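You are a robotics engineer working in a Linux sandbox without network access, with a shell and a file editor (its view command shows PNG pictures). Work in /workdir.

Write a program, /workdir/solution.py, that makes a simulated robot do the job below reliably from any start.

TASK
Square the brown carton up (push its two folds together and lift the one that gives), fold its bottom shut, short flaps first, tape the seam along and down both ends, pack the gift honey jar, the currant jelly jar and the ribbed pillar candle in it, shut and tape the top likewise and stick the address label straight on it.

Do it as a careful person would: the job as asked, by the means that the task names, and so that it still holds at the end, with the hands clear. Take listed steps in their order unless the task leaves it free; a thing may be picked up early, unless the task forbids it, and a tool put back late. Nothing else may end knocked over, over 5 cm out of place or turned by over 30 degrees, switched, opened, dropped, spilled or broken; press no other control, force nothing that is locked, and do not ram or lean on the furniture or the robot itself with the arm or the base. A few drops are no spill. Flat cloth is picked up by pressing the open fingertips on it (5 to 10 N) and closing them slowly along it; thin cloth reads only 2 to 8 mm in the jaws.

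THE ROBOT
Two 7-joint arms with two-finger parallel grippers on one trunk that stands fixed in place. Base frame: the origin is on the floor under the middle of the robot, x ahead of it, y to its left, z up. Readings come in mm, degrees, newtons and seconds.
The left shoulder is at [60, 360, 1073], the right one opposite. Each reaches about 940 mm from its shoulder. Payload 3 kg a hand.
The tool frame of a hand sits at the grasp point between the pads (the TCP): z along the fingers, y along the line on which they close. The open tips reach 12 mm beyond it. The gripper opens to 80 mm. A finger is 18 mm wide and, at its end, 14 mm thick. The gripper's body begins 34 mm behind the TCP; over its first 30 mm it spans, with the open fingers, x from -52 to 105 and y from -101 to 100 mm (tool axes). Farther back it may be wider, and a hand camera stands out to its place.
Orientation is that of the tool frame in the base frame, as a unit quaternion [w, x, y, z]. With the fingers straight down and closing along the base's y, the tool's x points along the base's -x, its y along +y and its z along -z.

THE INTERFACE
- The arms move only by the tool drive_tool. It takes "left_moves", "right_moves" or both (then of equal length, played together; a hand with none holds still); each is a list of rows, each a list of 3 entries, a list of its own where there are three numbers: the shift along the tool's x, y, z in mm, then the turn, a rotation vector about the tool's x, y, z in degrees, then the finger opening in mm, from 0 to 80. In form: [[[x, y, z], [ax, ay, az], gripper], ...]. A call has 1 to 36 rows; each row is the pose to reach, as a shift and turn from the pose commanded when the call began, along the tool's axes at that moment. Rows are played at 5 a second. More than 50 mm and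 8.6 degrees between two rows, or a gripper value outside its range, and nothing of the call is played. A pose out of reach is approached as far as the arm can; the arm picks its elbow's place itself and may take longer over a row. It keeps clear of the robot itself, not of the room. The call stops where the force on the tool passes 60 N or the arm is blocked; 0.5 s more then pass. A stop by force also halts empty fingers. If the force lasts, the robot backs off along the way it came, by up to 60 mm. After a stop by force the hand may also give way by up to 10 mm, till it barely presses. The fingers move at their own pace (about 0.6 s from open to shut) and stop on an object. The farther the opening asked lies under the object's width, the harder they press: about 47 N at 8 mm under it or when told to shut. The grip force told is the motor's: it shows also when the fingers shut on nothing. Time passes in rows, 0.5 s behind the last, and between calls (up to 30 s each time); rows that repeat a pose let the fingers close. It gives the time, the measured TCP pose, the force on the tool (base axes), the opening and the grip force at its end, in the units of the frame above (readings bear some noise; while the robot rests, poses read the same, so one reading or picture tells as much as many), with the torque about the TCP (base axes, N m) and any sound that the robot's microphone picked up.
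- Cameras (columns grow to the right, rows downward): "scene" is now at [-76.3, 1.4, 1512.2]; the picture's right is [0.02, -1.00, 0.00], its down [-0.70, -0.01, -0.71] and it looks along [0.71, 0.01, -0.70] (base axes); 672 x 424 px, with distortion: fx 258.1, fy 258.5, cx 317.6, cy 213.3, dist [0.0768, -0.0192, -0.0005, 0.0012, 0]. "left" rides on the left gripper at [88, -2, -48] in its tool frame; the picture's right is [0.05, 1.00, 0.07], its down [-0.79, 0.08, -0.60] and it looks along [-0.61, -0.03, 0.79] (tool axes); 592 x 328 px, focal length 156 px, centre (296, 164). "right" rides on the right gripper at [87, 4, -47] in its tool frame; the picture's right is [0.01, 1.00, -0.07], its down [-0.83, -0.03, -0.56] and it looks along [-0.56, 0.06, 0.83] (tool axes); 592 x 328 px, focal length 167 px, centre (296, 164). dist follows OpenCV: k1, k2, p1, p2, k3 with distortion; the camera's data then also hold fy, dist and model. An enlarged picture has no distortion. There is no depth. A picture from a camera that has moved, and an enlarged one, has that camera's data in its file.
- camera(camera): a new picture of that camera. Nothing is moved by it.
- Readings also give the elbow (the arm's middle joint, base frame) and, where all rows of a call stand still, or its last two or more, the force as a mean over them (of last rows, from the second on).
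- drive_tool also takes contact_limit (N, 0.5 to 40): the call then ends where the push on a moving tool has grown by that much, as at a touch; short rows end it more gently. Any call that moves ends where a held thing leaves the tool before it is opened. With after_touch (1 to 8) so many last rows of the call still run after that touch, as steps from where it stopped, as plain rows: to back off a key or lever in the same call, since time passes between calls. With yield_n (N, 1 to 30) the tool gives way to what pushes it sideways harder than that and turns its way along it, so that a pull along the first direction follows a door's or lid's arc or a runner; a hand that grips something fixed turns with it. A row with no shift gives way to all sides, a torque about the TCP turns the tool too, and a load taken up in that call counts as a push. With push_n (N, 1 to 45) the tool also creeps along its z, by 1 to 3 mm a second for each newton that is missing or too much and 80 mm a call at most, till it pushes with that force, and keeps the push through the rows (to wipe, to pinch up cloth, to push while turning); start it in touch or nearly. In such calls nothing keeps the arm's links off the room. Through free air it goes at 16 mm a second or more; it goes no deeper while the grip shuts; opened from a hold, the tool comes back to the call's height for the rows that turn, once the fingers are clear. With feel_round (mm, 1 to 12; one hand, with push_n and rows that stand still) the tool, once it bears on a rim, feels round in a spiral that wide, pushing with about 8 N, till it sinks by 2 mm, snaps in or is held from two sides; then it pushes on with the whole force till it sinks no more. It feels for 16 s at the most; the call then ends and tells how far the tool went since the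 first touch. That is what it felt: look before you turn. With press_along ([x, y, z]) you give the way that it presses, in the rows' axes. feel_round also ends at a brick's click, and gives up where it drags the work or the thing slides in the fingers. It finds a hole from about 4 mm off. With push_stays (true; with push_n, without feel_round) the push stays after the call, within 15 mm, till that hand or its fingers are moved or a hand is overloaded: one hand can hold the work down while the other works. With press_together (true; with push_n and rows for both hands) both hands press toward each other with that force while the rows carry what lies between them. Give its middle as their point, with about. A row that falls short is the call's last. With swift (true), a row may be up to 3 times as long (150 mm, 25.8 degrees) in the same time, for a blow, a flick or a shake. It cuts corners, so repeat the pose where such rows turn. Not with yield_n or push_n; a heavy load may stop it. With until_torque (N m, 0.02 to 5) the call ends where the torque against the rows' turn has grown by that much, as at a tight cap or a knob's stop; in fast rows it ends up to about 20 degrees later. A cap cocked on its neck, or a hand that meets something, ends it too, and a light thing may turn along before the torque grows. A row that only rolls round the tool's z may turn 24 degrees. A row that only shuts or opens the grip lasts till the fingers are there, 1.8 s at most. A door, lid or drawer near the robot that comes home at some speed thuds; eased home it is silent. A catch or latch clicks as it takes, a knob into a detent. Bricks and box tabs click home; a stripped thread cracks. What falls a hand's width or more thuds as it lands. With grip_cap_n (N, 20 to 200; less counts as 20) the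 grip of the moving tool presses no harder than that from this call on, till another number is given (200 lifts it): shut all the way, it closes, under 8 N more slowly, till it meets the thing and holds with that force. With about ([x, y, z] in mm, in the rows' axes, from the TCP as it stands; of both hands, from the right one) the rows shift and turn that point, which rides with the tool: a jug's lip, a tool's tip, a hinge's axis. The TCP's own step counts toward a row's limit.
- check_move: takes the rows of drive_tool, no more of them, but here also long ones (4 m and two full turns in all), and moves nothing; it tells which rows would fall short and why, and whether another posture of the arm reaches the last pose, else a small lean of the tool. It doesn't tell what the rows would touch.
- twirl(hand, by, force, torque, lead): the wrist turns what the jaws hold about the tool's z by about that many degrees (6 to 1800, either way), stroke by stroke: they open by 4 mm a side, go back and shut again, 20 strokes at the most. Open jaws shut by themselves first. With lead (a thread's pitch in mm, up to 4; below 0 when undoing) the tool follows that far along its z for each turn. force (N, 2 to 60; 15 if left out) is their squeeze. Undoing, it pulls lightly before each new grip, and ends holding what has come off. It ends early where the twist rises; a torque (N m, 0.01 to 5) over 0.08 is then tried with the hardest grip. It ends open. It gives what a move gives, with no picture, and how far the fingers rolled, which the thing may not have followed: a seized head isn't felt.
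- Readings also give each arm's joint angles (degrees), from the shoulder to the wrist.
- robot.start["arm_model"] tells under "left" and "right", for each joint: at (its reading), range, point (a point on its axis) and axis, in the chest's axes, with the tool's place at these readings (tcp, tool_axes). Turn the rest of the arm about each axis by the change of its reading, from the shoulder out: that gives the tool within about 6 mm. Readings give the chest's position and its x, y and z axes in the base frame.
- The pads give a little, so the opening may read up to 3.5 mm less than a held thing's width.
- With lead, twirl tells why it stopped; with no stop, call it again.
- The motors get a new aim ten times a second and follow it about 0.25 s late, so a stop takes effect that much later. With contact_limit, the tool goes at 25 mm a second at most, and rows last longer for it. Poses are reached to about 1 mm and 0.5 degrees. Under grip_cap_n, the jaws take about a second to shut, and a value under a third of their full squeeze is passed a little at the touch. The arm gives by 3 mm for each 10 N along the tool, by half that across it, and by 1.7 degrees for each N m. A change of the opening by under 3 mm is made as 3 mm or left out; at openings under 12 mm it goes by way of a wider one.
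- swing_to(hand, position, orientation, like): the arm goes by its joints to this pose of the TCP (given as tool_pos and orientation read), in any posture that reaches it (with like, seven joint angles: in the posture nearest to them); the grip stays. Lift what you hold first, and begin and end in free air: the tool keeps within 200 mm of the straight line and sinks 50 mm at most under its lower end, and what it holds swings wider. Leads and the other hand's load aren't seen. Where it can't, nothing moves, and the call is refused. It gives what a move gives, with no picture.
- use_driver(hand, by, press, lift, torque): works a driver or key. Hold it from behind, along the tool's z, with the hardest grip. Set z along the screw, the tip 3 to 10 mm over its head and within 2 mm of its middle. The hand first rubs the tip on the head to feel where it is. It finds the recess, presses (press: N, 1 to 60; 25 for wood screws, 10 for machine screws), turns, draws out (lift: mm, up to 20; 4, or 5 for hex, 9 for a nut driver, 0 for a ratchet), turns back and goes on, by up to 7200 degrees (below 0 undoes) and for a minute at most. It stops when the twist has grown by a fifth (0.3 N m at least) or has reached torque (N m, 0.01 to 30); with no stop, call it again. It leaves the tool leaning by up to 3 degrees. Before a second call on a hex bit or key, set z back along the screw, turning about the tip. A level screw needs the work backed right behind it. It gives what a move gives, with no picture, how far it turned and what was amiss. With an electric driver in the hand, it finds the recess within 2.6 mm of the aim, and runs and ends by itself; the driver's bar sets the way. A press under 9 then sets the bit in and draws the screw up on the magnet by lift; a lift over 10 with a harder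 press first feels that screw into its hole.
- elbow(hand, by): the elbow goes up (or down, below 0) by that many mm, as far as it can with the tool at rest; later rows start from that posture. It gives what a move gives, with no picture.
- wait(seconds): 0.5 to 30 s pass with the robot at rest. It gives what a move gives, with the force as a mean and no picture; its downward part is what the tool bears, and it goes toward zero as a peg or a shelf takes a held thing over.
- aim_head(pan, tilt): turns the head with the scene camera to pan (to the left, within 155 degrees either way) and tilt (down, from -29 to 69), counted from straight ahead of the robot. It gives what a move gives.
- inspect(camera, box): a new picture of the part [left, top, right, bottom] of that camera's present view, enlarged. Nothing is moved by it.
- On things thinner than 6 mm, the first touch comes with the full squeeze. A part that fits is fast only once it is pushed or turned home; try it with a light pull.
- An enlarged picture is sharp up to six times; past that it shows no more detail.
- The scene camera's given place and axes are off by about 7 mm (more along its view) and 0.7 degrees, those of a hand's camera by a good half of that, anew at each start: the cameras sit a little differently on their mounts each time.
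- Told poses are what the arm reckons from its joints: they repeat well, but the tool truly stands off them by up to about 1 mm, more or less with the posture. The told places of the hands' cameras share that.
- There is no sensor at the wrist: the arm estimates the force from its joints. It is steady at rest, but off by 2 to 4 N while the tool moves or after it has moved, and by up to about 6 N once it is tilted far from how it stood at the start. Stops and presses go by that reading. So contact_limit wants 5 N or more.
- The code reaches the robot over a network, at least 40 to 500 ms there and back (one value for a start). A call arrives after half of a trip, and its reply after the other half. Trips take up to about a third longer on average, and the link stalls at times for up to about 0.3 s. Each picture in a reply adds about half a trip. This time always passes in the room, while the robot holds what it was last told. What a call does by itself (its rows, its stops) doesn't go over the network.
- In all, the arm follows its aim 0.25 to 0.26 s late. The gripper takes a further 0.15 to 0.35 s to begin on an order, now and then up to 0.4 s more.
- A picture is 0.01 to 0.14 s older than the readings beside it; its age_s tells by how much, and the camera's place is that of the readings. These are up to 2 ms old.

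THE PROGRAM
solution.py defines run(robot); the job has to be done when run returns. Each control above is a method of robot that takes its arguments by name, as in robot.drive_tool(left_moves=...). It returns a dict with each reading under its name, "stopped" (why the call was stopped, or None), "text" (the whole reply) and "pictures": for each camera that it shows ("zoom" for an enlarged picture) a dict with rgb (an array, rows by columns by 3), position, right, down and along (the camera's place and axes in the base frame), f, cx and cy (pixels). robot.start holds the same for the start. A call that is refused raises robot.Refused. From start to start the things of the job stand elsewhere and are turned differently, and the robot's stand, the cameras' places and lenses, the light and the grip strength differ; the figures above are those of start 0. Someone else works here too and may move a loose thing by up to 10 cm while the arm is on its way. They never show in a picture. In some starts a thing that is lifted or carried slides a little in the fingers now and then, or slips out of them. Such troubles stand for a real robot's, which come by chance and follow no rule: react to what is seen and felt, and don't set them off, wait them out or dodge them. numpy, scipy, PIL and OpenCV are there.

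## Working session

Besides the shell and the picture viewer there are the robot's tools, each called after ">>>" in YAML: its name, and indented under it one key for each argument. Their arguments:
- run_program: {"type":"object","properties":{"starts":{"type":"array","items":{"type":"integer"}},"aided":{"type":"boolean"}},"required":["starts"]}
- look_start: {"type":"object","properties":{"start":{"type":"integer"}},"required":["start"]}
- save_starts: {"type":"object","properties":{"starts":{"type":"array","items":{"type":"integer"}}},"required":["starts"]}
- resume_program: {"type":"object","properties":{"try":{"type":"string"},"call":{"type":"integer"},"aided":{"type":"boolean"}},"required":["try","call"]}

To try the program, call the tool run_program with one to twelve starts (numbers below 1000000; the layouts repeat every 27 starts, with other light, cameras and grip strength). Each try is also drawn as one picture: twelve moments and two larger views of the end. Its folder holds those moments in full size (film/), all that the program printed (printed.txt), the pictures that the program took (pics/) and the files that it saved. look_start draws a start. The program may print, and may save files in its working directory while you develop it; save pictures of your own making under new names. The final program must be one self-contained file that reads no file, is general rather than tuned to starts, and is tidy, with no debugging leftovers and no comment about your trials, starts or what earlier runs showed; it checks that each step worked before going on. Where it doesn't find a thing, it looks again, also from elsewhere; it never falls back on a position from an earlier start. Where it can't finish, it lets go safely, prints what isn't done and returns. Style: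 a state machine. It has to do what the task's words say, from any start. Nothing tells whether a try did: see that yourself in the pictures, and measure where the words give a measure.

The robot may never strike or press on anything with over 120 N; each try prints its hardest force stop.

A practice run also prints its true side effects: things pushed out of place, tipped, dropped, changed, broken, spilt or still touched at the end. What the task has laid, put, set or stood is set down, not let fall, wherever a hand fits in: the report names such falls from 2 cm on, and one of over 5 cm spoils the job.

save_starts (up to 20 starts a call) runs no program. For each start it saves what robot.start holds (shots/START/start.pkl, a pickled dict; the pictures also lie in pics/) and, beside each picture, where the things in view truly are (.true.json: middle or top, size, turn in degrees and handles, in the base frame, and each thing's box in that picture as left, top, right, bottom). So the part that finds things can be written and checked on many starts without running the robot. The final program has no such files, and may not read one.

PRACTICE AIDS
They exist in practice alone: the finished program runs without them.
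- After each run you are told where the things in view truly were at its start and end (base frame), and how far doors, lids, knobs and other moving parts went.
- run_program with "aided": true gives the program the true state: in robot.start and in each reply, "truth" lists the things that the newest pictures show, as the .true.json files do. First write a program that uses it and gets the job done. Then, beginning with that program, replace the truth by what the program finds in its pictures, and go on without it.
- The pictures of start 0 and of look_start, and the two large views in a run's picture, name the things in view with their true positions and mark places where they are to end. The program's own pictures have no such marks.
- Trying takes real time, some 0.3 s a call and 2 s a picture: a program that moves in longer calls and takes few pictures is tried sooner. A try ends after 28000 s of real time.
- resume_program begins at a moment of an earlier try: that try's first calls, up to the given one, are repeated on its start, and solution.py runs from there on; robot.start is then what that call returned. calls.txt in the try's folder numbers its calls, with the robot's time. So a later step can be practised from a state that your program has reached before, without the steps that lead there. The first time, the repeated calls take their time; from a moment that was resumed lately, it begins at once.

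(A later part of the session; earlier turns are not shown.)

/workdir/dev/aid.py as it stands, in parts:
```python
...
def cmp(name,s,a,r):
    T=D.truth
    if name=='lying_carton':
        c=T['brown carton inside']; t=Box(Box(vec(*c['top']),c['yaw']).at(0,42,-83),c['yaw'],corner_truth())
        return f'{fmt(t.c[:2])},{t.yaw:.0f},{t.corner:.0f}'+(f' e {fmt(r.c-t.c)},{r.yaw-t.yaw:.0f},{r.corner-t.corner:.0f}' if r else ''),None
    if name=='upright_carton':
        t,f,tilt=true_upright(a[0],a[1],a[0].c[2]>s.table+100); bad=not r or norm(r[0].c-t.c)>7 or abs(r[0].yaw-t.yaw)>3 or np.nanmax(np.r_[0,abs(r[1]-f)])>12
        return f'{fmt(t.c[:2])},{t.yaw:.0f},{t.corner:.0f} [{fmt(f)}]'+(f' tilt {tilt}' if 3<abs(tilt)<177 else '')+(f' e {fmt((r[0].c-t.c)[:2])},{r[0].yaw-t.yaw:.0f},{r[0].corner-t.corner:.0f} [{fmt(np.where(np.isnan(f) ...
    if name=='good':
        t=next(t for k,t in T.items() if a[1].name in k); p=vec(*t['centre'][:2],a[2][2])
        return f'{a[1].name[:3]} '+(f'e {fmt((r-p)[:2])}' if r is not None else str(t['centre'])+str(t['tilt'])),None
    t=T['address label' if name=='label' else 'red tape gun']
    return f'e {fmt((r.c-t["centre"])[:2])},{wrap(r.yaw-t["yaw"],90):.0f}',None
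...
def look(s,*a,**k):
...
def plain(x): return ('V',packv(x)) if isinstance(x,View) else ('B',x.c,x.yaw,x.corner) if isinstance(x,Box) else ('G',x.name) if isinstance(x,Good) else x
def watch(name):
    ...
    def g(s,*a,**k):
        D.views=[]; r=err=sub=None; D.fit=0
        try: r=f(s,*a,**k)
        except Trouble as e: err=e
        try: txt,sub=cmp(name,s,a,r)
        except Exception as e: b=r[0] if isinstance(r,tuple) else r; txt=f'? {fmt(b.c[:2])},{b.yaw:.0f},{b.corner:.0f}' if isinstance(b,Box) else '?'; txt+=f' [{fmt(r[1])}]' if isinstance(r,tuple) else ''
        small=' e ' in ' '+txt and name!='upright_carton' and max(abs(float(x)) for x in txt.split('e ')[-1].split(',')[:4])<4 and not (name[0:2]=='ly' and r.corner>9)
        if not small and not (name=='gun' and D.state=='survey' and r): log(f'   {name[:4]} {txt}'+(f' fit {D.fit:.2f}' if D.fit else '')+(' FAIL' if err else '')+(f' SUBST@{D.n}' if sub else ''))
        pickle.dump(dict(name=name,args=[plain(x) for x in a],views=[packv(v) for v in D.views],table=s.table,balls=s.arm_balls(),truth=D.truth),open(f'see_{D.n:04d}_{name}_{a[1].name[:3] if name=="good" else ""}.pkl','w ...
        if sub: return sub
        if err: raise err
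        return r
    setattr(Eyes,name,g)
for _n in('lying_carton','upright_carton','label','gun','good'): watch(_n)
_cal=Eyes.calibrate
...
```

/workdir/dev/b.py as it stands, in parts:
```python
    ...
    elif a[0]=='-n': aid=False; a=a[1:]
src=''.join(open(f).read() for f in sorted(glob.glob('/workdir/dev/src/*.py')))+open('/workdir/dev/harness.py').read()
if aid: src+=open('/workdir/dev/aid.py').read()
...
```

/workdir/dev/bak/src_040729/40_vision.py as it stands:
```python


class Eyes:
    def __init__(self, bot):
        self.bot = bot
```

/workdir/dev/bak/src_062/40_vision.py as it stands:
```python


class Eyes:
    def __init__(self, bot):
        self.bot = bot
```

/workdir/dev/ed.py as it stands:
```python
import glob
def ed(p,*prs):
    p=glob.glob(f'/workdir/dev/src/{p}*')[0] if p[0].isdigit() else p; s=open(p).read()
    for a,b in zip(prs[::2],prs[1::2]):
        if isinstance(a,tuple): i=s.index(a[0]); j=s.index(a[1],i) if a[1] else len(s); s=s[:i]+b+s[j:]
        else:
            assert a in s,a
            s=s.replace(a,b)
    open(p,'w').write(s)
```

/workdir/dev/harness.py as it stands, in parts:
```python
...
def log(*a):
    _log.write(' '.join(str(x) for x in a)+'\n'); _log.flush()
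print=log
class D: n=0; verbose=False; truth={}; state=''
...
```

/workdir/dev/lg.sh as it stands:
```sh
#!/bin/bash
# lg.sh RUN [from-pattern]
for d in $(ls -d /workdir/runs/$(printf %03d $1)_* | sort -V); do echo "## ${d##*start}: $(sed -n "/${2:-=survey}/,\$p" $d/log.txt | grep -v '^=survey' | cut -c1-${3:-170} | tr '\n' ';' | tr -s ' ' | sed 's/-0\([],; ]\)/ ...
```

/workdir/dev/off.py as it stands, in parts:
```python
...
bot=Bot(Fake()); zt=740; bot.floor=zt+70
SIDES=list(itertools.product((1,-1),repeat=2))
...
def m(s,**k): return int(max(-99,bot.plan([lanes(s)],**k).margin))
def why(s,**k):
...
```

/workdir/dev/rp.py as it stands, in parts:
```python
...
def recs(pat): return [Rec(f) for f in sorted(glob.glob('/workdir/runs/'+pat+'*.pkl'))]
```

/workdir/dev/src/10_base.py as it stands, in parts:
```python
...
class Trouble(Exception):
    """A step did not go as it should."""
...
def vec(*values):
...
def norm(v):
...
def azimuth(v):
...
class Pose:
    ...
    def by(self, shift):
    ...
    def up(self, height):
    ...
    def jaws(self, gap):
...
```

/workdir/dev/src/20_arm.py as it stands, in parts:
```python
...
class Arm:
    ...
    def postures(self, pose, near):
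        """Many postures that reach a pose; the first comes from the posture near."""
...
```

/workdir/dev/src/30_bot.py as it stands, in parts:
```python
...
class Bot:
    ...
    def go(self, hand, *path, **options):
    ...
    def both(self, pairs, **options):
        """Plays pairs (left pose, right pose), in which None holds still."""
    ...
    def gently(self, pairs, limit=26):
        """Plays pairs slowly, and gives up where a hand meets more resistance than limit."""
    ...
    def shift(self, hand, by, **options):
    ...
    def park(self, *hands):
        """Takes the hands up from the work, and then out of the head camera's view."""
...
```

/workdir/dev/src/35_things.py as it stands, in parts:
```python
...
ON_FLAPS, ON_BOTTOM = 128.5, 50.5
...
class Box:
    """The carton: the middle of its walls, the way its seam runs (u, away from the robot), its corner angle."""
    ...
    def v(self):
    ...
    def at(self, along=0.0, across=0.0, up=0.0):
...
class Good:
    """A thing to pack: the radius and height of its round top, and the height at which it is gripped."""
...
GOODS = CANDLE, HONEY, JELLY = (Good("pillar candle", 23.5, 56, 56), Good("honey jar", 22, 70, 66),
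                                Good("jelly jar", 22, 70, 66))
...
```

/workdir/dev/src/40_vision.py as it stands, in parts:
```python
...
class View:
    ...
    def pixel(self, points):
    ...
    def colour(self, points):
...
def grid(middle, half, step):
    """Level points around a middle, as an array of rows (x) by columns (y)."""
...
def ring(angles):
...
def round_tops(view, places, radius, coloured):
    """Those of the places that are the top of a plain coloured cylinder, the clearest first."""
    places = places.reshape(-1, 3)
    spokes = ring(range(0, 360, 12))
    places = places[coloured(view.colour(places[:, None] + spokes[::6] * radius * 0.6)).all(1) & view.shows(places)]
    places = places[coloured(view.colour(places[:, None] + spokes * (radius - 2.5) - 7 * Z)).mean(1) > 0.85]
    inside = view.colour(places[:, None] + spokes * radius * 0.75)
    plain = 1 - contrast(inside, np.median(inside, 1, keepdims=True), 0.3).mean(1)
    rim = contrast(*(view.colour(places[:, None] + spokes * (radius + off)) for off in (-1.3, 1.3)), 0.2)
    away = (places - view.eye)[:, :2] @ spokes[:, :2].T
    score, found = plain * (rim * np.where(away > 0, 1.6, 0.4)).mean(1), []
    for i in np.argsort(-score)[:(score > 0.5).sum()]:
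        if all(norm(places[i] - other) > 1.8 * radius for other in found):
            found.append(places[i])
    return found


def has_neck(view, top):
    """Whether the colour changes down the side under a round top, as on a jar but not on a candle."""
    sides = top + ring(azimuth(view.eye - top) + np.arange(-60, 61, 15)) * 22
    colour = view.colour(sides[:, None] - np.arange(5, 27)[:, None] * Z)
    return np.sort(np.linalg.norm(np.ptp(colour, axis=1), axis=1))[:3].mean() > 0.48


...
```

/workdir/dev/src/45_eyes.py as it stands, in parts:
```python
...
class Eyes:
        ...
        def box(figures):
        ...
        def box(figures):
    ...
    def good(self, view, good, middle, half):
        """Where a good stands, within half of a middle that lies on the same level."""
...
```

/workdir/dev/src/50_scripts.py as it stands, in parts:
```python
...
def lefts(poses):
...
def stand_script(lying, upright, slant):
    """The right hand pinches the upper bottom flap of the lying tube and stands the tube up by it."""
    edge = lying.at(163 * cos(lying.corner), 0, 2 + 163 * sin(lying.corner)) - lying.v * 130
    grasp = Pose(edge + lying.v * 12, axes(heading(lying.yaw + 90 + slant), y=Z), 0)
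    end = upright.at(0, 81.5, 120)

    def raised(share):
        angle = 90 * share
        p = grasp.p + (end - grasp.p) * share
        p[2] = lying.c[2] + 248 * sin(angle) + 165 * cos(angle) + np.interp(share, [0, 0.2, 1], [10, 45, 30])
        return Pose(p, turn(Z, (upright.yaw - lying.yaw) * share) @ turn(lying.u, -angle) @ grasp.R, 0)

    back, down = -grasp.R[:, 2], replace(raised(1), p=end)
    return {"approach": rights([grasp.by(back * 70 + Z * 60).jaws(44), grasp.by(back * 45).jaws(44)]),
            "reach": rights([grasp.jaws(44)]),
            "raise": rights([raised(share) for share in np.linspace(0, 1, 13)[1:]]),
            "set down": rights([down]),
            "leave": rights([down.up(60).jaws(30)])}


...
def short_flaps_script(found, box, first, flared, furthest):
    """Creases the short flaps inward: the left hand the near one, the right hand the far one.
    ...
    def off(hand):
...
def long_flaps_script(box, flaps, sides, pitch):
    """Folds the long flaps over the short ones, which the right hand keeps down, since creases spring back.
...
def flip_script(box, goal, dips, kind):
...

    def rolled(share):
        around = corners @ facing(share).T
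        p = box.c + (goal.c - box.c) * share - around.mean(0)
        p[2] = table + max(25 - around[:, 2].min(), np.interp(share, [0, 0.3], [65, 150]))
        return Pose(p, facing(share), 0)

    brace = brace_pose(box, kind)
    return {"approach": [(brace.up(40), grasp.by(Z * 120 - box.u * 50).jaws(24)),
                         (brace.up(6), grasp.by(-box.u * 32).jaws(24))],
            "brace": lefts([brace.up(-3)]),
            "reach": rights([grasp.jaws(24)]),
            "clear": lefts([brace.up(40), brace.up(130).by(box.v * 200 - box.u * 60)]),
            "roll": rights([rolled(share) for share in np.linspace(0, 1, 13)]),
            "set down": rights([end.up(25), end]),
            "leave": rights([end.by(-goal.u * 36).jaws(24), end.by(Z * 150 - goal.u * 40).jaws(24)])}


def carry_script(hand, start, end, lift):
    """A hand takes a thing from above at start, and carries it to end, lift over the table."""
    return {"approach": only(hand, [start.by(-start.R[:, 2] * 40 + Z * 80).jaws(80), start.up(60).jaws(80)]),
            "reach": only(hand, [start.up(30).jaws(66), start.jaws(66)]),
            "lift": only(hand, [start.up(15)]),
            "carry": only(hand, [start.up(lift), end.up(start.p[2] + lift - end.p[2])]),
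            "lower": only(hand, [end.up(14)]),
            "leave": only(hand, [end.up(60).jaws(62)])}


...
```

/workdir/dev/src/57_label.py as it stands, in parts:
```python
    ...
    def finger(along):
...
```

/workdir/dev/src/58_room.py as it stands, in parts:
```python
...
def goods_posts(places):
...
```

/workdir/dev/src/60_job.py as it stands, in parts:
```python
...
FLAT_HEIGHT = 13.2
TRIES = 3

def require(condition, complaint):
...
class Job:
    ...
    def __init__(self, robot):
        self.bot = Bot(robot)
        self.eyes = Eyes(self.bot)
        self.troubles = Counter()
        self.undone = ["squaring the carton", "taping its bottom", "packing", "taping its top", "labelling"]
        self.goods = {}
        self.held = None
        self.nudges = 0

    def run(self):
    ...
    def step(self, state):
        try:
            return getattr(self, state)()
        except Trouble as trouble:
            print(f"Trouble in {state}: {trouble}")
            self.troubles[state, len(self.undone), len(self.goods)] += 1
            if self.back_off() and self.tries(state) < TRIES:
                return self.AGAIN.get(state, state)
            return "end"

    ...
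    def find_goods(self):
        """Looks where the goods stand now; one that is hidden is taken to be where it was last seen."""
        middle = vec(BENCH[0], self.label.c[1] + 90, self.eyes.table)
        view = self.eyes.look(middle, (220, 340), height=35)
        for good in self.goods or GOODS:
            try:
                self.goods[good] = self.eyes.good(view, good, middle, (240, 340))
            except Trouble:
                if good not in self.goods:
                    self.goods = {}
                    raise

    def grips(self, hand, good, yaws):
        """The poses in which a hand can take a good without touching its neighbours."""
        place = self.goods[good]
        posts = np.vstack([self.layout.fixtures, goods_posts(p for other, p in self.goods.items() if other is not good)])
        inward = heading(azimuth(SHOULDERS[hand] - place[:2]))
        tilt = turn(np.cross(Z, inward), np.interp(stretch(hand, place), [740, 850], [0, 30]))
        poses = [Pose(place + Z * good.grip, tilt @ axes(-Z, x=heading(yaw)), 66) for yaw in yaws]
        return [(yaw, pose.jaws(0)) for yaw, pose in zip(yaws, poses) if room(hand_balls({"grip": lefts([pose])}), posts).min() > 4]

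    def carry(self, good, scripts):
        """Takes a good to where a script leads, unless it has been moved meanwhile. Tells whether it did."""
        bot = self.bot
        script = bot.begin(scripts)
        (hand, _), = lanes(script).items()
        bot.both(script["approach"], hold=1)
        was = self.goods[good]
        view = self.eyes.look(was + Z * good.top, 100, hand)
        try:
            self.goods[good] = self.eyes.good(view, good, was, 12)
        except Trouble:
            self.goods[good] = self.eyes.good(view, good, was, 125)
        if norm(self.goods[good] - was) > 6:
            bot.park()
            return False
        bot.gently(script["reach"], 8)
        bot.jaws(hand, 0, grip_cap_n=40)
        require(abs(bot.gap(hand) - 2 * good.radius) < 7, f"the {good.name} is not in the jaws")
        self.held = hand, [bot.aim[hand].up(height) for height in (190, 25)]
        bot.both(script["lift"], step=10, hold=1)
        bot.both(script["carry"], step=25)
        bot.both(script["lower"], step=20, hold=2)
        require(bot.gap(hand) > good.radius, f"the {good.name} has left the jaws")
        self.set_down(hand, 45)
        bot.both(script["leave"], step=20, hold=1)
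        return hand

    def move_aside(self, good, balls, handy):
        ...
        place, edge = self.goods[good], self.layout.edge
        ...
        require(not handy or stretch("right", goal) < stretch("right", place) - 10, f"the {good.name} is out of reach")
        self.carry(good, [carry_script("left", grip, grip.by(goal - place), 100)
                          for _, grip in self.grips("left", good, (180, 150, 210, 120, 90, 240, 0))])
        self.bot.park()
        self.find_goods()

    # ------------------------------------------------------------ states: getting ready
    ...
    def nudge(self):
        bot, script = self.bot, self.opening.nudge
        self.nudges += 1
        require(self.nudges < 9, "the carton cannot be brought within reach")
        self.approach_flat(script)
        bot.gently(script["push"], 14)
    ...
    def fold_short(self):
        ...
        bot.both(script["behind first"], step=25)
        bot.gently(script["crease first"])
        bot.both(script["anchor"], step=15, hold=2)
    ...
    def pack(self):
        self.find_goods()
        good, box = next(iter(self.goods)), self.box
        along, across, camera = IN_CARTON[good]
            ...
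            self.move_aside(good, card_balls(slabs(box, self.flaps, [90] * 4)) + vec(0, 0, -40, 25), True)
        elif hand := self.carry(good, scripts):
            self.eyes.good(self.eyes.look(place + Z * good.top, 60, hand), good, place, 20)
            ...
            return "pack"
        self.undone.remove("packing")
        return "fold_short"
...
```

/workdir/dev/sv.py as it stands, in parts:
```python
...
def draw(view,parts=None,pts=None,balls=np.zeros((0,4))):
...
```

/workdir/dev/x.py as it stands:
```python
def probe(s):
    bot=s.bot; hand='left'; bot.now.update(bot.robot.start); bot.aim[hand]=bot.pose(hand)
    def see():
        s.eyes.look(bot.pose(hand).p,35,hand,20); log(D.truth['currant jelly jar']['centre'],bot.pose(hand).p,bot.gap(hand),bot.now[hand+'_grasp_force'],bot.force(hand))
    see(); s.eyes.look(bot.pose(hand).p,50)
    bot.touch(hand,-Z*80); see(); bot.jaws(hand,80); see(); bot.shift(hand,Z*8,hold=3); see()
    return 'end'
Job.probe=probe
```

View /tmp/m.png

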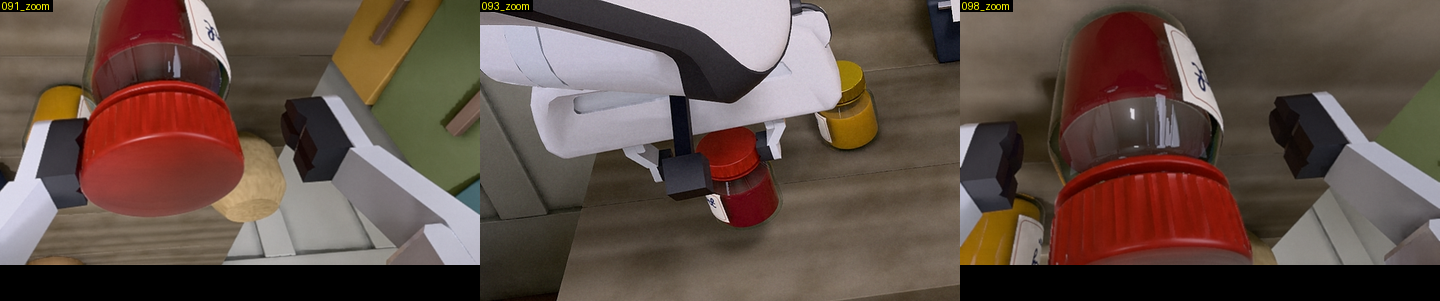

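```bash
cd /workdir/dev; rm x.py; for f in ../runs/070_start3/see_0{1,2,3,4,5,6,7}*; do rm $f; done; python - <<'EOF'
from ed import ed
ed('40',('def is_red','def broad'),'''def hue(colour):
    """From 0 for red to 1 for yellow; not a number where the colour is pale."""
    r, g, b = np.moveaxis(np.exp(colour), -1, 0)
    return (g - b) / np.where(r > 1.9 * np.minimum(g, b), np.maximum(r - b, 1), np.nan)


def is_red(colour):
    return hue(colour) < 0.3


def is_yellow(colour):
    return hue(colour) > 0.5


''','''keepdims=True), 0.3)''','keepdims=True), 0.5)','def round_tops(view, places, radius, coloured):','def round_tops(view, places, radius, coloured, least):','(score > 0.5).sum()','(score > least).sum()')
ed('45','''abs(norm(way) - norm(stem)) < 15:
                yaw = azimuth(way) - azimuth(stem)''','''abs(norm(way) - norm(stem)) < 30:
                yaw = azimuth(way) - math.degrees(math.asin(stem[1] / norm(way[:2])))''','100 < length','90 < length',
('    def good(','    def bare_places'),'''    def good(self, view, good, middle, half):
        """Where a good stands, within half of a middle that lies on the same level."""
        def tops(around, half, step, least):
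            return round_tops(view, grid(around, half, step), good.radius, is_red if good is JELLY else is_yellow, least)

        expected = np.max(half) < 25
        for top in tops(middle + Z * good.top, half, 1.5, 0.4 if expected else 0.5):
            if expected or has_neck(view, top) != (good is CANDLE):
                return tops(top, 2, 0.5, 0)[0] - Z * good.top
        raise Trouble(f"the {good.name} is not to be seen")

''')
ed('35',('GOODS =','LABEL_HALF'),'''GOODS = HONEY, JELLY, CANDLE = (Good("honey jar", 22, 70, 66), Good("jelly jar", 22, 70, 66),
                                Good("pillar candle", 23.5, 55, 56))
''')
EOF
cat > tg.py <<'EOF'
from rp import *
import collections
S=collections.defaultdict(list)
for r in recs(sys.argv[1]+'/see*good'):
    g=r.args[1]; t=next((t for k,t in r.T.items() if g.name in k),None); hand=r.view.eye[0]>200
    if not t or t['centre'][2]>r.e.table+50 or t['centre'][2]<700: continue
    p=r(); e=99 if p is None else norm((p-t['centre'])[:2]); S[g.name,hand].append(e)
    if e>9: print(r.tag,hand,round(e),end='; ')
print({k:(len(v),round(np.median(v),1)) for k,v in S.items()})
for r in recs(sys.argv[1]+'/see*gun'):
    g=r()
    if r.args[3]==1 or g is None: print(r.tag[4:-5],g and f'{g.c[0]:.0f},{g.c[1]:.0f},{g.yaw:.1f}',end='; ')
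EOF
python tg.py '0[67][09]*' | sed 's/np.float64//g; s/np.True_/H/g; s/np.False_/S/g'
cat > t5.py <<'EOF'
from off import *
zt=740; bot.floor=zt+60
for x,y,yaw in((660,-150,-26),(660,-150,-30),(680,-147,-29),(650,-200,-26)):
    b=Box(vec(x,y,zt+ON_FLAPS),yaw)
    print(x,y,yaw,[m(long_flaps_script(b,(0,0,0,-68),s,p)) for p in(0,15) for s in SIDES],why(short_flaps_script(b,b,'right',False,112)),sep='\n  ')
    if yaw==-30:
        for s in SIDES: print(s,why(long_flaps_script(b,(0,0,0,-68),s,0)))
EOF
python t5.py
```

```text
069/7/0028_good_hon True 99; 070/0/0291_good_pil True 404; 070/0/0298_good_pil True 403; 070/13/0039_good_pil False 44; 070/8/0048_good_pil True 99; {('honey jar', S): (73, (1.6)), ('jelly jar', S): (69, (2.0)), ('pillar candle', S): (73, (1.6)), ('honey jar', H): (4, (4.3)), ('pillar candle', H): (20, (6.7)), ('jelly jar', H): (8, (5.5))}
0/0169 798,-632,-17.4; 0/0173 797,-632,-17.0; 13/0202 736,-684,27.0; 13/0206 736,-682,27.6; 3/0982 754,-692,-41.4; 8/0181 717,-588,-5.9; 8/0185 716,-589,-3.7; 8/0213 717,-588,-6.0; 8/0217 716,-589,-3.9; 8/0246 718,-588,-6.1; 8/0250 716,-589,-3.9; 660
  -150
  -26
  [10, 4, 10, 4, 16, 4, -99, -99]
  6 | left 14 (j7 14 @leave3; trunk 22 @crease second7) | right 40 (j4 40 @draw2; trunk 99 @aloft) | apart 15 @crease first7 end-/wside hh 34
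660
  -150
  -30
  [9, 3, 9, 3, 16, 3, -99, -99]
  8 | left 20 (j7 20 @leave3; trunk 25 @crease second7) | right 43 (j4 43 @draw1; trunk 99 @aloft) | apart 17 @crease first7 end-/wside hh 34
(1, 1) 9 | left 47 (j4 47 @approach0; trunk 59 @leave1) | right 41 (j4 42 @behind right2; trunk 112 @aloft) | apart 21 @fork4 knob/wside hh 12
(1, -1) 3 | left 47 (j4 47 @approach0; trunk 59 @leave1) | right 47 (j4 47 @behind right2; trunk 88 @fold left0) | apart 9 @release1 end-/wside hh 7
(-1, 1) 9 | left 27 (j2 27 @fold right0; trunk 86 @leave0) | right 41 (j4 42 @behind right2; trunk 112 @aloft) | apart 21 @fork4 knob/wside hh 12
(-1, -1) 3 | left 27 (j2 27 @fold right0; trunk 86 @leave0) | right 47 (j4 47 @behind right2; trunk 88 @fold left0) | apart 9 @release1 end-/wside hh 7
680
  -147
  -29
  [10, 3, 10, 3, 16, 3, -99, -99]
  7 | left 21 (j7 21 @leave3; trunk 23 @crease second7) | right 33 (j4 33 @draw1; trunk 99 @aloft) | apart 17 @crease first7 end-/wside hh 34
650
  -200
  -26
  [10, 6, 10, 6, 16, 4, -99, -99]
  3 | left 11 (j7 11 @leave3; trunk 12 @crease second7) | right 46 (j4 46 @draw2; trunk 103 @aloft) | apart 8 @crease first7 knob/wside hh 34
```

```bash
cd /workdir/dev; cat > t5.py <<'EOF'
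from rp import *
import off
r=recs('070_start13/see_0039_good_pil')[0]; v=r.view; t=next(t for k,t in r.T.items() if 'candle' in k); p=vec(*t['centre'][:2],r.e.table+55)
src=open('src/40_vision.py').read(); a=src.index('def round_tops'); b=src.index('def has_neck')
exec(src[a:b].replace('found.append(places[i])','found.append(places[i]); print(places[i]-P,plain[i].round(2),score[i].round(2))'),dict(off.__dict__,P=p),L:={})
T=L['round_tops'](v,grid(p,60,1.5),23.5,is_yellow,.3)
im=draw(v,pts=np.vstack([q+ring(range(0,360,30))*23.5 for q in T])); u,w=v.pixel(p).astype(int); cv2.imwrite('/tmp/m.png',cv2.resize(im[w-30:w+60,u-50:u+50,::-1],None,fx=3,fy=3))
EOF
python t5.py
```

```text
[1.5 0.  0. ] 0.83 0.75
[-43.5   6.    0. ] 0.93 0.61
```

View /tmp/m.png

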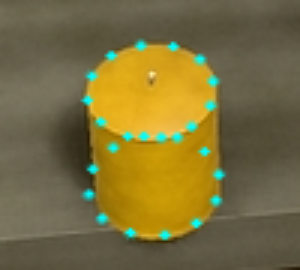

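```bash
cd /workdir/dev; python - <<'EOF'
from ed import ed
ed('40','''    places = places[coloured(view.colour(places[:, None] + spokes * (radius - 2.5) - 7 * Z)).mean(1) > 0.85]
''','''    places = places[coloured(view.colour(places[:, None] + spokes * (radius - 3) - 8 * Z)).mean(1) > 0.92]
''','> 1.8 * radius','> 2.1 * radius')
ed('30','''        keep = np.argsort(effort - margin)[:14]
''','''        keep = []
        for i in np.argsort(effort - margin):
            if len(keep) < 20 and all(np.abs(postures[i] - postures[k]).max() > 9 for k in keep):
                keep.append(i)
''')
EOF
cat > t5.py <<'EOF'
from rp import *
import collections
S=collections.defaultdict(list); np.set_printoptions(precision=2)
for r in recs('0[67][09]*/see*good'):
    g=r.args[1]; t=next((t for k,t in r.T.items() if g.name in k),None); v=r.view
    if not t or v.eye[0]>200 or abs(t['centre'][2]-r.e.table-32)>8: continue
    top=round_tops(v,grid(vec(*t['centre'][:2],r.e.table+g.top),8,1.5),g.radius,is_red if g is JELLY else is_yellow,.5)
    if not top: print('miss',r.tag); continue
    top=top[0]; sides=top+ring(azimuth(v.eye-top)+np.arange(-60,61,15))*22; c=v.colour(sides[:,None]-np.arange(6,27)[:,None]*Z)
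    S[g.name].append([np.sort(np.ptp(c[...,0],axis=1))[:3].mean(),np.sort(np.ptp(c[...,0],axis=1))[:5].mean(),np.sort(np.abs(np.diff(c[...,0],axis=1)).sum(1))[:4].mean()])
for k,v in S.items(): print(k,len(v),np.min(v,0),np.max(v,0))
EOF
python t5.py
```

```text
honey jar 73 [0.23 0.27 0.38] [0.4  0.44 0.69]
jelly jar 69 [0.69 0.73 0.77] [0.8  0.85 0.99]
pillar candle 73 [0.02 0.03 0.06] [0.06 0.07 0.11]
```

```bash
cd /workdir/dev; python - <<'EOF'
from ed import ed
ed('40',('    colour = view.colour(sides[:, None] - np.arange(5','\n\n\n# ----'),'''    red = view.colour(sides[:, None] - np.arange(6, 27)[:, None] * Z)[..., 0]
    return np.sort(np.ptp(red, axis=1))[:5].mean() > 0.15''')
ed('45',('    def good(','    def bare_places'),'''    def likenesses(self, view, good, middle, half, least):
        """Where things with this good's top stand, within half of a middle that lies on the same level."""
        def tops(around, half, step, least):
            return round_tops(view, grid(around, half, step), good.radius, is_red if good is JELLY else is_yellow, least)

        return [tops(top, 2, 0.5, 0)[0] - Z * good.top for top in tops(middle + Z * good.top, half, 1.5, least)]

    def good(self, view, good, middle, half):
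        """Where the head camera sees a good."""
        for place in self.likenesses(view, good, middle, half, 0.5):
            if has_neck(view, place + Z * good.top) != (good is CANDLE):
                return place
        raise Trouble(f"the {good.name} is not to be seen")

    def good_below(self, hand, good, middle, half, others=()):
        """Where a hand's camera sees a good; others are the places of other goods."""
        view = self.look(middle + Z * good.top, 100, hand)
        for place in self.likenesses(view, good, middle, 18, 0.4) or self.likenesses(view, good, middle, half, 0.5):
            if all(norm(place - other) > 38 for other in others):
                return place
        raise Trouble(f"the {good.name} is not to be seen from the {hand} hand")

''')
ed('50','''    return {"approach": [(brace.up(40), grasp.by(Z * 120 - box.u * 50).jaws(24)),
                         (brace.up(6), grasp.by(-box.u * 32).jaws(24))],''','''    beside = brace.up(130).by(box.v * 200 - box.u * 60)
    return {"approach": [(beside, grasp.by(Z * 100 - box.u * 50 - box.v * 130).jaws(24)), (None, grasp.by(-box.u * 32).jaws(24)),
                         *lefts([brace.up(40), brace.up(6)])],''','lefts([brace.up(40), brace.up(130).by(box.v * 200 - box.u * 60)])','lefts([brace.up(40), beside])',
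'end = upright.at(0, 81.5, 120)','end = upright.at(26, 81.5, 120)','end.up(60).jaws(62)','end.up(40).jaws(62)')
ed('60',('        was = self.goods[good]\n','        bot.gently(script["reach"], 8)\n        bot.jaws(hand'),'''        was = self.goods[good]
        now = self.eyes.good_below(hand, good, was, 125, self.others(good))
        if norm(now - was) > 14:
            self.goods[good] = now
            bot.park()
            return False
''','grip_cap_n=40','grip_cap_n=28','def carry(self, good, scripts):\n        """Takes a good to where a script leads,','def carry(self, good, goal, scripts):\n        """Takes a good to its goal by one of the scripts,',
'''        bot.both(script["leave"], step=20, hold=1)
        return hand
''','''        self.part_with(hand, good, goal, script["leave"])
        bot.shift(hand, Z * 130)
        bot.park()
        return True

    def part_with(self, hand, good, place, leave):
        """Takes the open hand off a good, and strips the good off on the ground if it comes up with a finger."""
        down = self.bot.aim[hand]
        for deeper in (3, 7, 12, 16):
            self.bot.go(hand, down.up(-deeper), step=5, contact_limit=12)
            self.bot.both(leave, step=12, hold=2)
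            with suppress(Trouble):
                self.eyes.good_below(hand, good, place, 18)
                self.goods[good] = place
                return
        raise Trouble(f"the {good.name} does not stand where it was set down")
''','''goods_posts(p for other, p in self.goods.items() if other is not good)''','goods_posts(self.others(good))',
'''    def grips(''','''    def others(self, good):
        return [place for other, place in self.goods.items() if other is not good]

    def grips(''',
('        for good in self.goods or GOODS:','    def others'),'''        for good in self.unpacked:
            with suppress(Trouble):
                self.goods[good] = self.eyes.good(view, good, middle, (240, 340))
            require(good in self.goods, f"the {good.name} is not to be seen")

''','self.goods = {}\n','self.unpacked = list(GOODS)\n        self.goods = {}\n','len(self.goods)','len(self.unpacked)',
'self.carry(good, [carry','self.carry(good, goal, [carry','''                          for _, grip in self.grips("left", good, (180, 150, 210, 120, 90, 240, 0))])
        self.bot.park()
        self.find_goods()
''','''                                for _, grip in self.grips("left", good, (180, 150, 210, 120, 90, 240, 0))])
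''','next(iter(self.goods)), self.box','self.unpacked[0], self.box',
('        elif hand := self.carry','        self.undone.remove("packing")'),'''        elif self.carry(good, place, scripts):
            self.unpacked.remove(good)
            self.see()
        if self.unpacked:
            return "pack"
''','bot.gently(script["crease first"])','bot.gently(script["crease first"], 30)',
'''        self.nudges += 1
        require(self.nudges < 9, "the carton cannot be brought within reach")
''','','        self.nudges = 0\n','','self.troubles = Counter()','self.troubles, self.visits = Counter(), Counter()',
'''        try:
            return getattr(self, state)()''','''        self.visits[state] += 1
        try:
            require(self.visits[state] <= VISITS, "the work does not get on")
            return getattr(self, state)()''','TRIES = 3','TRIES, VISITS = 3, 16')
ed('aid.py',"if name=='good':","if name[:4]=='good':","'gun','good')","'gun','good','good_below')",'if name=="good"','if name[:4]=="good"',"[:4])<4 and","[:4])<(9 if name=='good_below' else 5) and","(name=='gun' and D.state=='survey' and r)","(name=='gun' and r)")
ed('harness.py',"print=log","def print(t): tb=traceback.extract_tb(sys.exc_info()[2]); log(t[11:90],[x.line[:45] for x in tb if x.name==D.state][:1])")
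EOF
python b.py; cp -r src bak/src_073
```

```text
(no output)
```

>>> run_program:
  starts: [3,6,13,17]
  aided: true

```text
start 3: the program ran to its end; ended at 32 s after 26 calls; force stops 0; side effects: none; picture: runs/073_start3/film.png
truly, at the start (base frame, mm): brown carton middle [680.0, -236.0, 741.0], turned -79.0 degrees; gift honey jar middle [690.0, -37.0, 774.0], turned 170.0 degrees; brown carton inside top [639.0, -245.0, 823.0], turned -79.0 degrees; currant jelly jar middle [639.0, 101.0, 774.0], turned -45.0 degrees; ribbed pillar candle middle [598.0, 13.0, 769.0], turned 45.0 degrees; address label middle [861.0, -31.0, 815.0], turned -98.0 degrees; brown carton left bottom flap middle [591.0, -224.0, 748.0], turned to 0.0 degrees (shut 90.0, open 0.0); brown carton front bottom flap middle [593.0, -254.0, 741.0], turned to 0.0 degrees (shut 90.0, open 0.0); brown carton back bottom flap middle [625.0, -411.0, 751.0], turned to 0.0 degrees (shut 90.0, open 0.0); brown carton left wall middle [674.0, -207.0, 748.0], turned to 2.0 degrees (shut 90.0, open 0.0); brown carton back wall middle [712.0, -393.0, 751.0], turned to 178.0 degrees (shut 90.0, open 0.0)
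truly, at the end (base frame, mm): brown carton middle [680.0, -236.0, 741.0], turned -79.0 degrees; gift honey jar middle [690.0, -37.0, 774.0], turned 170.0 degrees; brown carton inside top [639.0, -245.0, 823.0], turned -79.0 degrees; currant jelly jar middle [639.0, 101.0, 774.0], turned -45.0 degrees; ribbed pillar candle middle [598.0, 13.0, 769.0], turned 45.0 degrees; address label middle [861.0, -31.0, 815.0], turned -98.0 degrees
truly, parts that move: brown carton left bottom flap turns from 90 (shut) to 0 (open) degrees: 0 at the start, 0 to 0 on the way, 0 at the end; brown carton front bottom flap turns from 90 (shut) to 0 (open) degrees: 0 at the start, 0 to 0 on the way, 0 at the end; brown carton back bottom flap turns from 90 (shut) to 0 (open) degrees: 0 at the start, 0 to 0 on the way, 0 at the end; brown carton left wall turns from 90 (shut) to 0 (open) degrees: 2 at the start, 2 to 2 on the way, 2 at the end; brown carton back wall turns from 90 (shut) to 0 (open) degrees: 178 at the start, 178 to 178 on the way, 178 at the end; brown carton back top flap turns from 90 (shut) to 0 (open) degrees: 0 at the start, 0 to 0 on the way, 0 at the end; brown carton front top flap turns from 90 (shut) to 0 (open) degrees: 0 at the start, 0 to 0 on the way, 0 at the end; brown carton left top flap turns from 90 (shut) to 0 (open) degrees: 0 at the start, 0 to 0 on the way, 0 at the end

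start 6: the program ran to its end; ended at 33 s after 26 calls; force stops 0; side effects: none; picture: runs/073_start6/film.png
truly, at the start (base frame, mm): brown carton middle [717.0, -391.0, 748.0], turned -71.0 degrees; gift honey jar middle [776.0, 47.0, 782.0], turned 165.0 degrees; brown carton inside top [677.0, -405.0, 830.0], turned -71.0 degrees; currant jelly jar middle [683.0, 3.0, 782.0], turned 177.0 degrees; ribbed pillar candle middle [695.0, -139.0, 777.0], turned 160.0 degrees; address label middle [871.0, -102.0, 822.0], turned -94.0 degrees; brown carton left bottom flap middle [626.0, -390.0, 755.0], turned to 0.0 degrees (shut 90.0, open 0.0); brown carton front bottom flap middle [633.0, -420.0, 748.0], turned to 0.0 degrees (shut 90.0, open 0.0); brown carton back bottom flap middle [685.0, -571.0, 758.0], turned to 0.0 degrees (shut 90.0, open 0.0); brown carton left wall middle [707.0, -363.0, 755.0], turned to 2.0 degrees (shut 90.0, open 0.0); label feeder middle [897.0, -104.0, 784.0], turned -94.0 degrees; brown carton back wall middle [769.0, -542.0, 758.0], turned to 178.0 degrees (shut 90.0, open 0.0); parcel string ball middle [876.0, 200.0, 777.0], turned -80.0 degrees; brown carton left top flap middle [787.0, -335.0, 755.0], turned to 0.0 degrees (shut 90.0, open 0.0); brown carton front top flap middle [801.0, -362.0, 748.0], turned to 0.0 degrees (shut 90.0, open 0.0); brown carton back top flap middle [853.0, -513.0, 758.0], turned to 0.0 degrees (shut 90.0, open 0.0)
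truly, at the end (base frame, mm): brown carton middle [717.0, -391.0, 748.0], turned -71.0 degrees; gift honey jar middle [776.0, 47.0, 782.0], turned 165.0 degrees; brown carton inside top [677.0, -405.0, 830.0], turned -71.0 degrees; currant jelly jar middle [683.0, 3.0, 782.0], turned 177.0 degrees; ribbed pillar candle middle [695.0, -139.0, 777.0], turned 160.0 degrees; address label middle [871.0, -102.0, 822.0], turned -94.0 degrees
truly, parts that move: brown carton left bottom flap turns from 90 (shut) to 0 (open) degrees: 0 at the start, 0 to 0 on the way, 0 at the end; brown carton front bottom flap turns from 90 (shut) to 0 (open) degrees: 0 at the start, 0 to 0 on the way, 0 at the end; brown carton back bottom flap turns from 90 (shut) to 0 (open) degrees: 0 at the start, 0 to 0 on the way, 0 at the end; brown carton left wall turns from 90 (shut) to 0 (open) degrees: 2 at the start, 2 to 2 on the way, 2 at the end; brown carton back wall turns from 90 (shut) to 0 (open) degrees: 178 at the start, 178 to 178 on the way, 178 at the end; brown carton left top flap turns from 90 (shut) to 0 (open) degrees: 0 at the start, 0 to 0 on the way, 0 at the end; brown carton front top flap turns from 90 (shut) to 0 (open) degrees: 0 at the start, 0 to 0 on the way, 0 at the end; brown carton back top flap turns from 90 (shut) to 0 (open) degrees: 0 at the start, 0 to 0 on the way, 0 at the end

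start 13: the program ran to its end; ended at 43 s after 26 calls; force stops 0; side effects: none; picture: runs/073_start13/film.png
truly, at the start (base frame, mm): gift honey jar middle [698.0, 105.0, 773.0], turned 61.0 degrees; brown carton inside top [683.0, -311.0, 821.0], turned -97.0 degrees; currant jelly jar middle [591.0, 45.0, 773.0], turned -144.0 degrees; ribbed pillar candle middle [569.0, -91.0, 768.0], turned -152.0 degrees; address label middle [782.0, -66.0, 813.0], turned -80.0 degrees; brown carton back bottom flap middle [616.0, -464.0, 749.0], turned to 0.0 degrees (shut 90.0, open 0.0); brown carton right bottom flap middle [616.0, -494.0, 742.0], turned to -0.0 degrees (shut 90.0, open 0.0); brown carton front bottom flap middle [636.0, -305.0, 740.0], turned to 0.0 degrees (shut 90.0, open 0.0); brown carton back wall middle [704.0, -475.0, 749.0], turned to 178.0 degrees (shut 90.0, open 0.0); brown carton left bottom flap middle [644.0, -276.0, 746.0], turned to 0.0 degrees (shut 90.0, open 0.0); brown carton left wall middle [728.0, -286.0, 746.0], turned to 2.0 degrees (shut 90.0, open 0.0); brown carton back top flap middle [793.0, -486.0, 749.0], turned to 0.0 degrees (shut 90.0, open 0.0)
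truly, at the end (base frame, mm): brown carton middle [724.0, -316.0, 740.0], turned -97.0 degrees; gift honey jar middle [698.0, 105.0, 773.0], turned 61.0 degrees; brown carton inside top [683.0, -311.0, 821.0], turned -97.0 degrees; currant jelly jar middle [591.0, 45.0, 773.0], turned -144.0 degrees; ribbed pillar candle middle [569.0, -91.0, 768.0], turned -152.0 degrees; address label middle [782.0, -66.0, 813.0], turned -80.0 degrees
truly, parts that move: brown carton back bottom flap turns from 90 (shut) to 0 (open) degrees: 0 at the start, 0 to 0 on the way, 0 at the end; brown carton right bottom flap turns from 90 (shut) to 0 (open) degrees: -0 at the start, -0 to -0 on the way, -0 at the end; brown carton front bottom flap turns from 90 (shut) to 0 (open) degrees: 0 at the start, 0 to 0 on the way, 0 at the end; brown carton back wall turns from 90 (shut) to 0 (open) degrees: 178 at the start, 178 to 178 on the way, 178 at the end; brown carton left bottom flap turns from 90 (shut) to 0 (open) degrees: 0 at the start, 0 to 0 on the way, 0 at the end; brown carton left wall turns from 90 (shut) to 0 (open) degrees: 2 at the start, 2 to 2 on the way, 2 at the end; brown carton back top flap turns from 90 (shut) to 0 (open) degrees: 0 at the start, 0 to 0 on the way, 0 at the end; brown carton front top flap turns from 90 (shut) to 0 (open) degrees: 0 at the start, 0 to 0 on the way, 0 at the end

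start 17: the program ran to its end; ended at 35 s after 26 calls; force stops 0; side effects: none; picture: runs/073_start17/film.png
truly, at the start (base frame, mm): gift honey jar middle [710.0, 127.0, 773.0], turned -62.0 degrees; brown carton inside top [684.0, -120.0, 821.0], turned -81.0 degrees; currant jelly jar middle [751.0, 347.0, 773.0], turned -91.0 degrees; ribbed pillar candle middle [637.0, 105.0, 768.0], turned -123.0 degrees; address label middle [871.0, 158.0, 813.0], turned -89.0 degrees; brown carton left bottom flap middle [638.0, -96.0, 746.0], turned to 0.0 degrees (shut 90.0, open 0.0); brown carton front bottom flap middle [638.0, -127.0, 740.0], turned to 0.0 degrees (shut 90.0, open 0.0); brown carton back bottom flap middle [662.0, -285.0, 749.0], turned to 0.0 degrees (shut 90.0, open 0.0); brown carton right bottom flap middle [671.0, -314.0, 742.0], turned to -0.0 degrees (shut 90.0, open 0.0); brown carton left wall middle [722.0, -83.0, 746.0], turned to 2.0 degrees (shut 90.0, open 0.0); brown carton back wall middle [750.0, -271.0, 749.0], turned to 178.0 degrees (shut 90.0, open 0.0); parcel string ball middle [750.0, 454.0, 768.0], turned -117.0 degrees; brown carton left top flap middle [805.0, -71.0, 746.0], turned to 0.0 degrees (shut 90.0, open 0.0); brown carton front top flap middle [814.0, -100.0, 740.0], turned to 0.0 degrees (shut 90.0, open 0.0)
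truly, at the end (base frame, mm): brown carton middle [726.0, -113.0, 740.0], turned -81.0 degrees; gift honey jar middle [710.0, 127.0, 773.0], turned -62.0 degrees; brown carton inside top [685.0, -119.0, 821.0], turned -81.0 degrees; currant jelly jar middle [751.0, 347.0, 773.0], turned -91.0 degrees; ribbed pillar candle middle [637.0, 105.0, 768.0], turned -123.0 degrees; address label middle [871.0, 158.0, 813.0], turned -89.0 degrees
truly, parts that move: brown carton left bottom flap turns from 90 (shut) to 0 (open) degrees: 0 at the start, 0 to 0 on the way, 0 at the end; brown carton front bottom flap turns from 90 (shut) to 0 (open) degrees: 0 at the start, 0 to 0 on the way, 0 at the end; brown carton back bottom flap turns from 90 (shut) to 0 (open) degrees: 0 at the start, 0 to 0 on the way, 0 at the end; brown carton right bottom flap turns from 90 (shut) to 0 (open) degrees: -0 at the start, -0 to -0 on the way, -0 at the end; brown carton left wall turns from 90 (shut) to 0 (open) degrees: 2 at the start, 2 to 2 on the way, 2 at the end; brown carton back wall turns from 90 (shut) to 0 (open) degrees: 178 at the start, 178 to 178 on the way, 178 at the end; brown carton left top flap turns from 90 (shut) to 0 (open) degrees: 0 at the start, 0 to 0 on the way, 0 at the end; brown carton front top flap turns from 90 (shut) to 0 (open) degrees: 0 at the start, 0 to 0 on the way, 0 at the end
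```

```bash
cd /workdir/dev; ./lg.sh 73 =survey 140 | cut -c1-2300
```

```text
## 3: EXC NameError("name 'suppress' is not defined") ['step:1512', 'survey:1668', 'find_goods:1568'] ['3.16 times; it has an f, cx and cy of its ;[ 6. -36. -14. 117. -8. 97. -6.] [-15. -34. -0. 117. 0. 97. -15.]; end ('680,-236,741', -79.0, 0) ('639,-245,823', -79.0);
## 6: EXC NameError("name 'suppress' is not defined") ['step:1512', 'survey:1668', 'find_goods:1568'] ['3.01 times; it has an f, cx and cy of its ;[-15. -34. 0. 117. 0. 97. -15.] [-15. -34. 0. 118. 0. 97. -15.]; end ('717,-391,748', -71.0, 0) ('677,-405,830', -71.0);
## 13: EXC NameError("name 'suppress' is not defined") ['step:1512', 'survey:1668', 'find_goods:1568'] ['2.88 times; it has an f, cx and cy of its ;[ 23. -39. -23. 117. -14. 99. 2.] [-15. -34. 0. 118. 0. 96. -15.]; end ('724,-316,740', -97.0, 0) ('683,-311,821', -97.0);
## 17: EXC NameError("name 'suppress' is not defined") ['step:1512', 'survey:1668', 'find_goods:1568'] ['2.77 times; it has an f, cx and cy of its ;[-15. -34. 0. 117. 0. 97. -15.] [-10. -34. -3. 118. -2. 96. -13.]; end ('726,-113,740', -81.0, 0) ('685,-119,821', -81.0);
```

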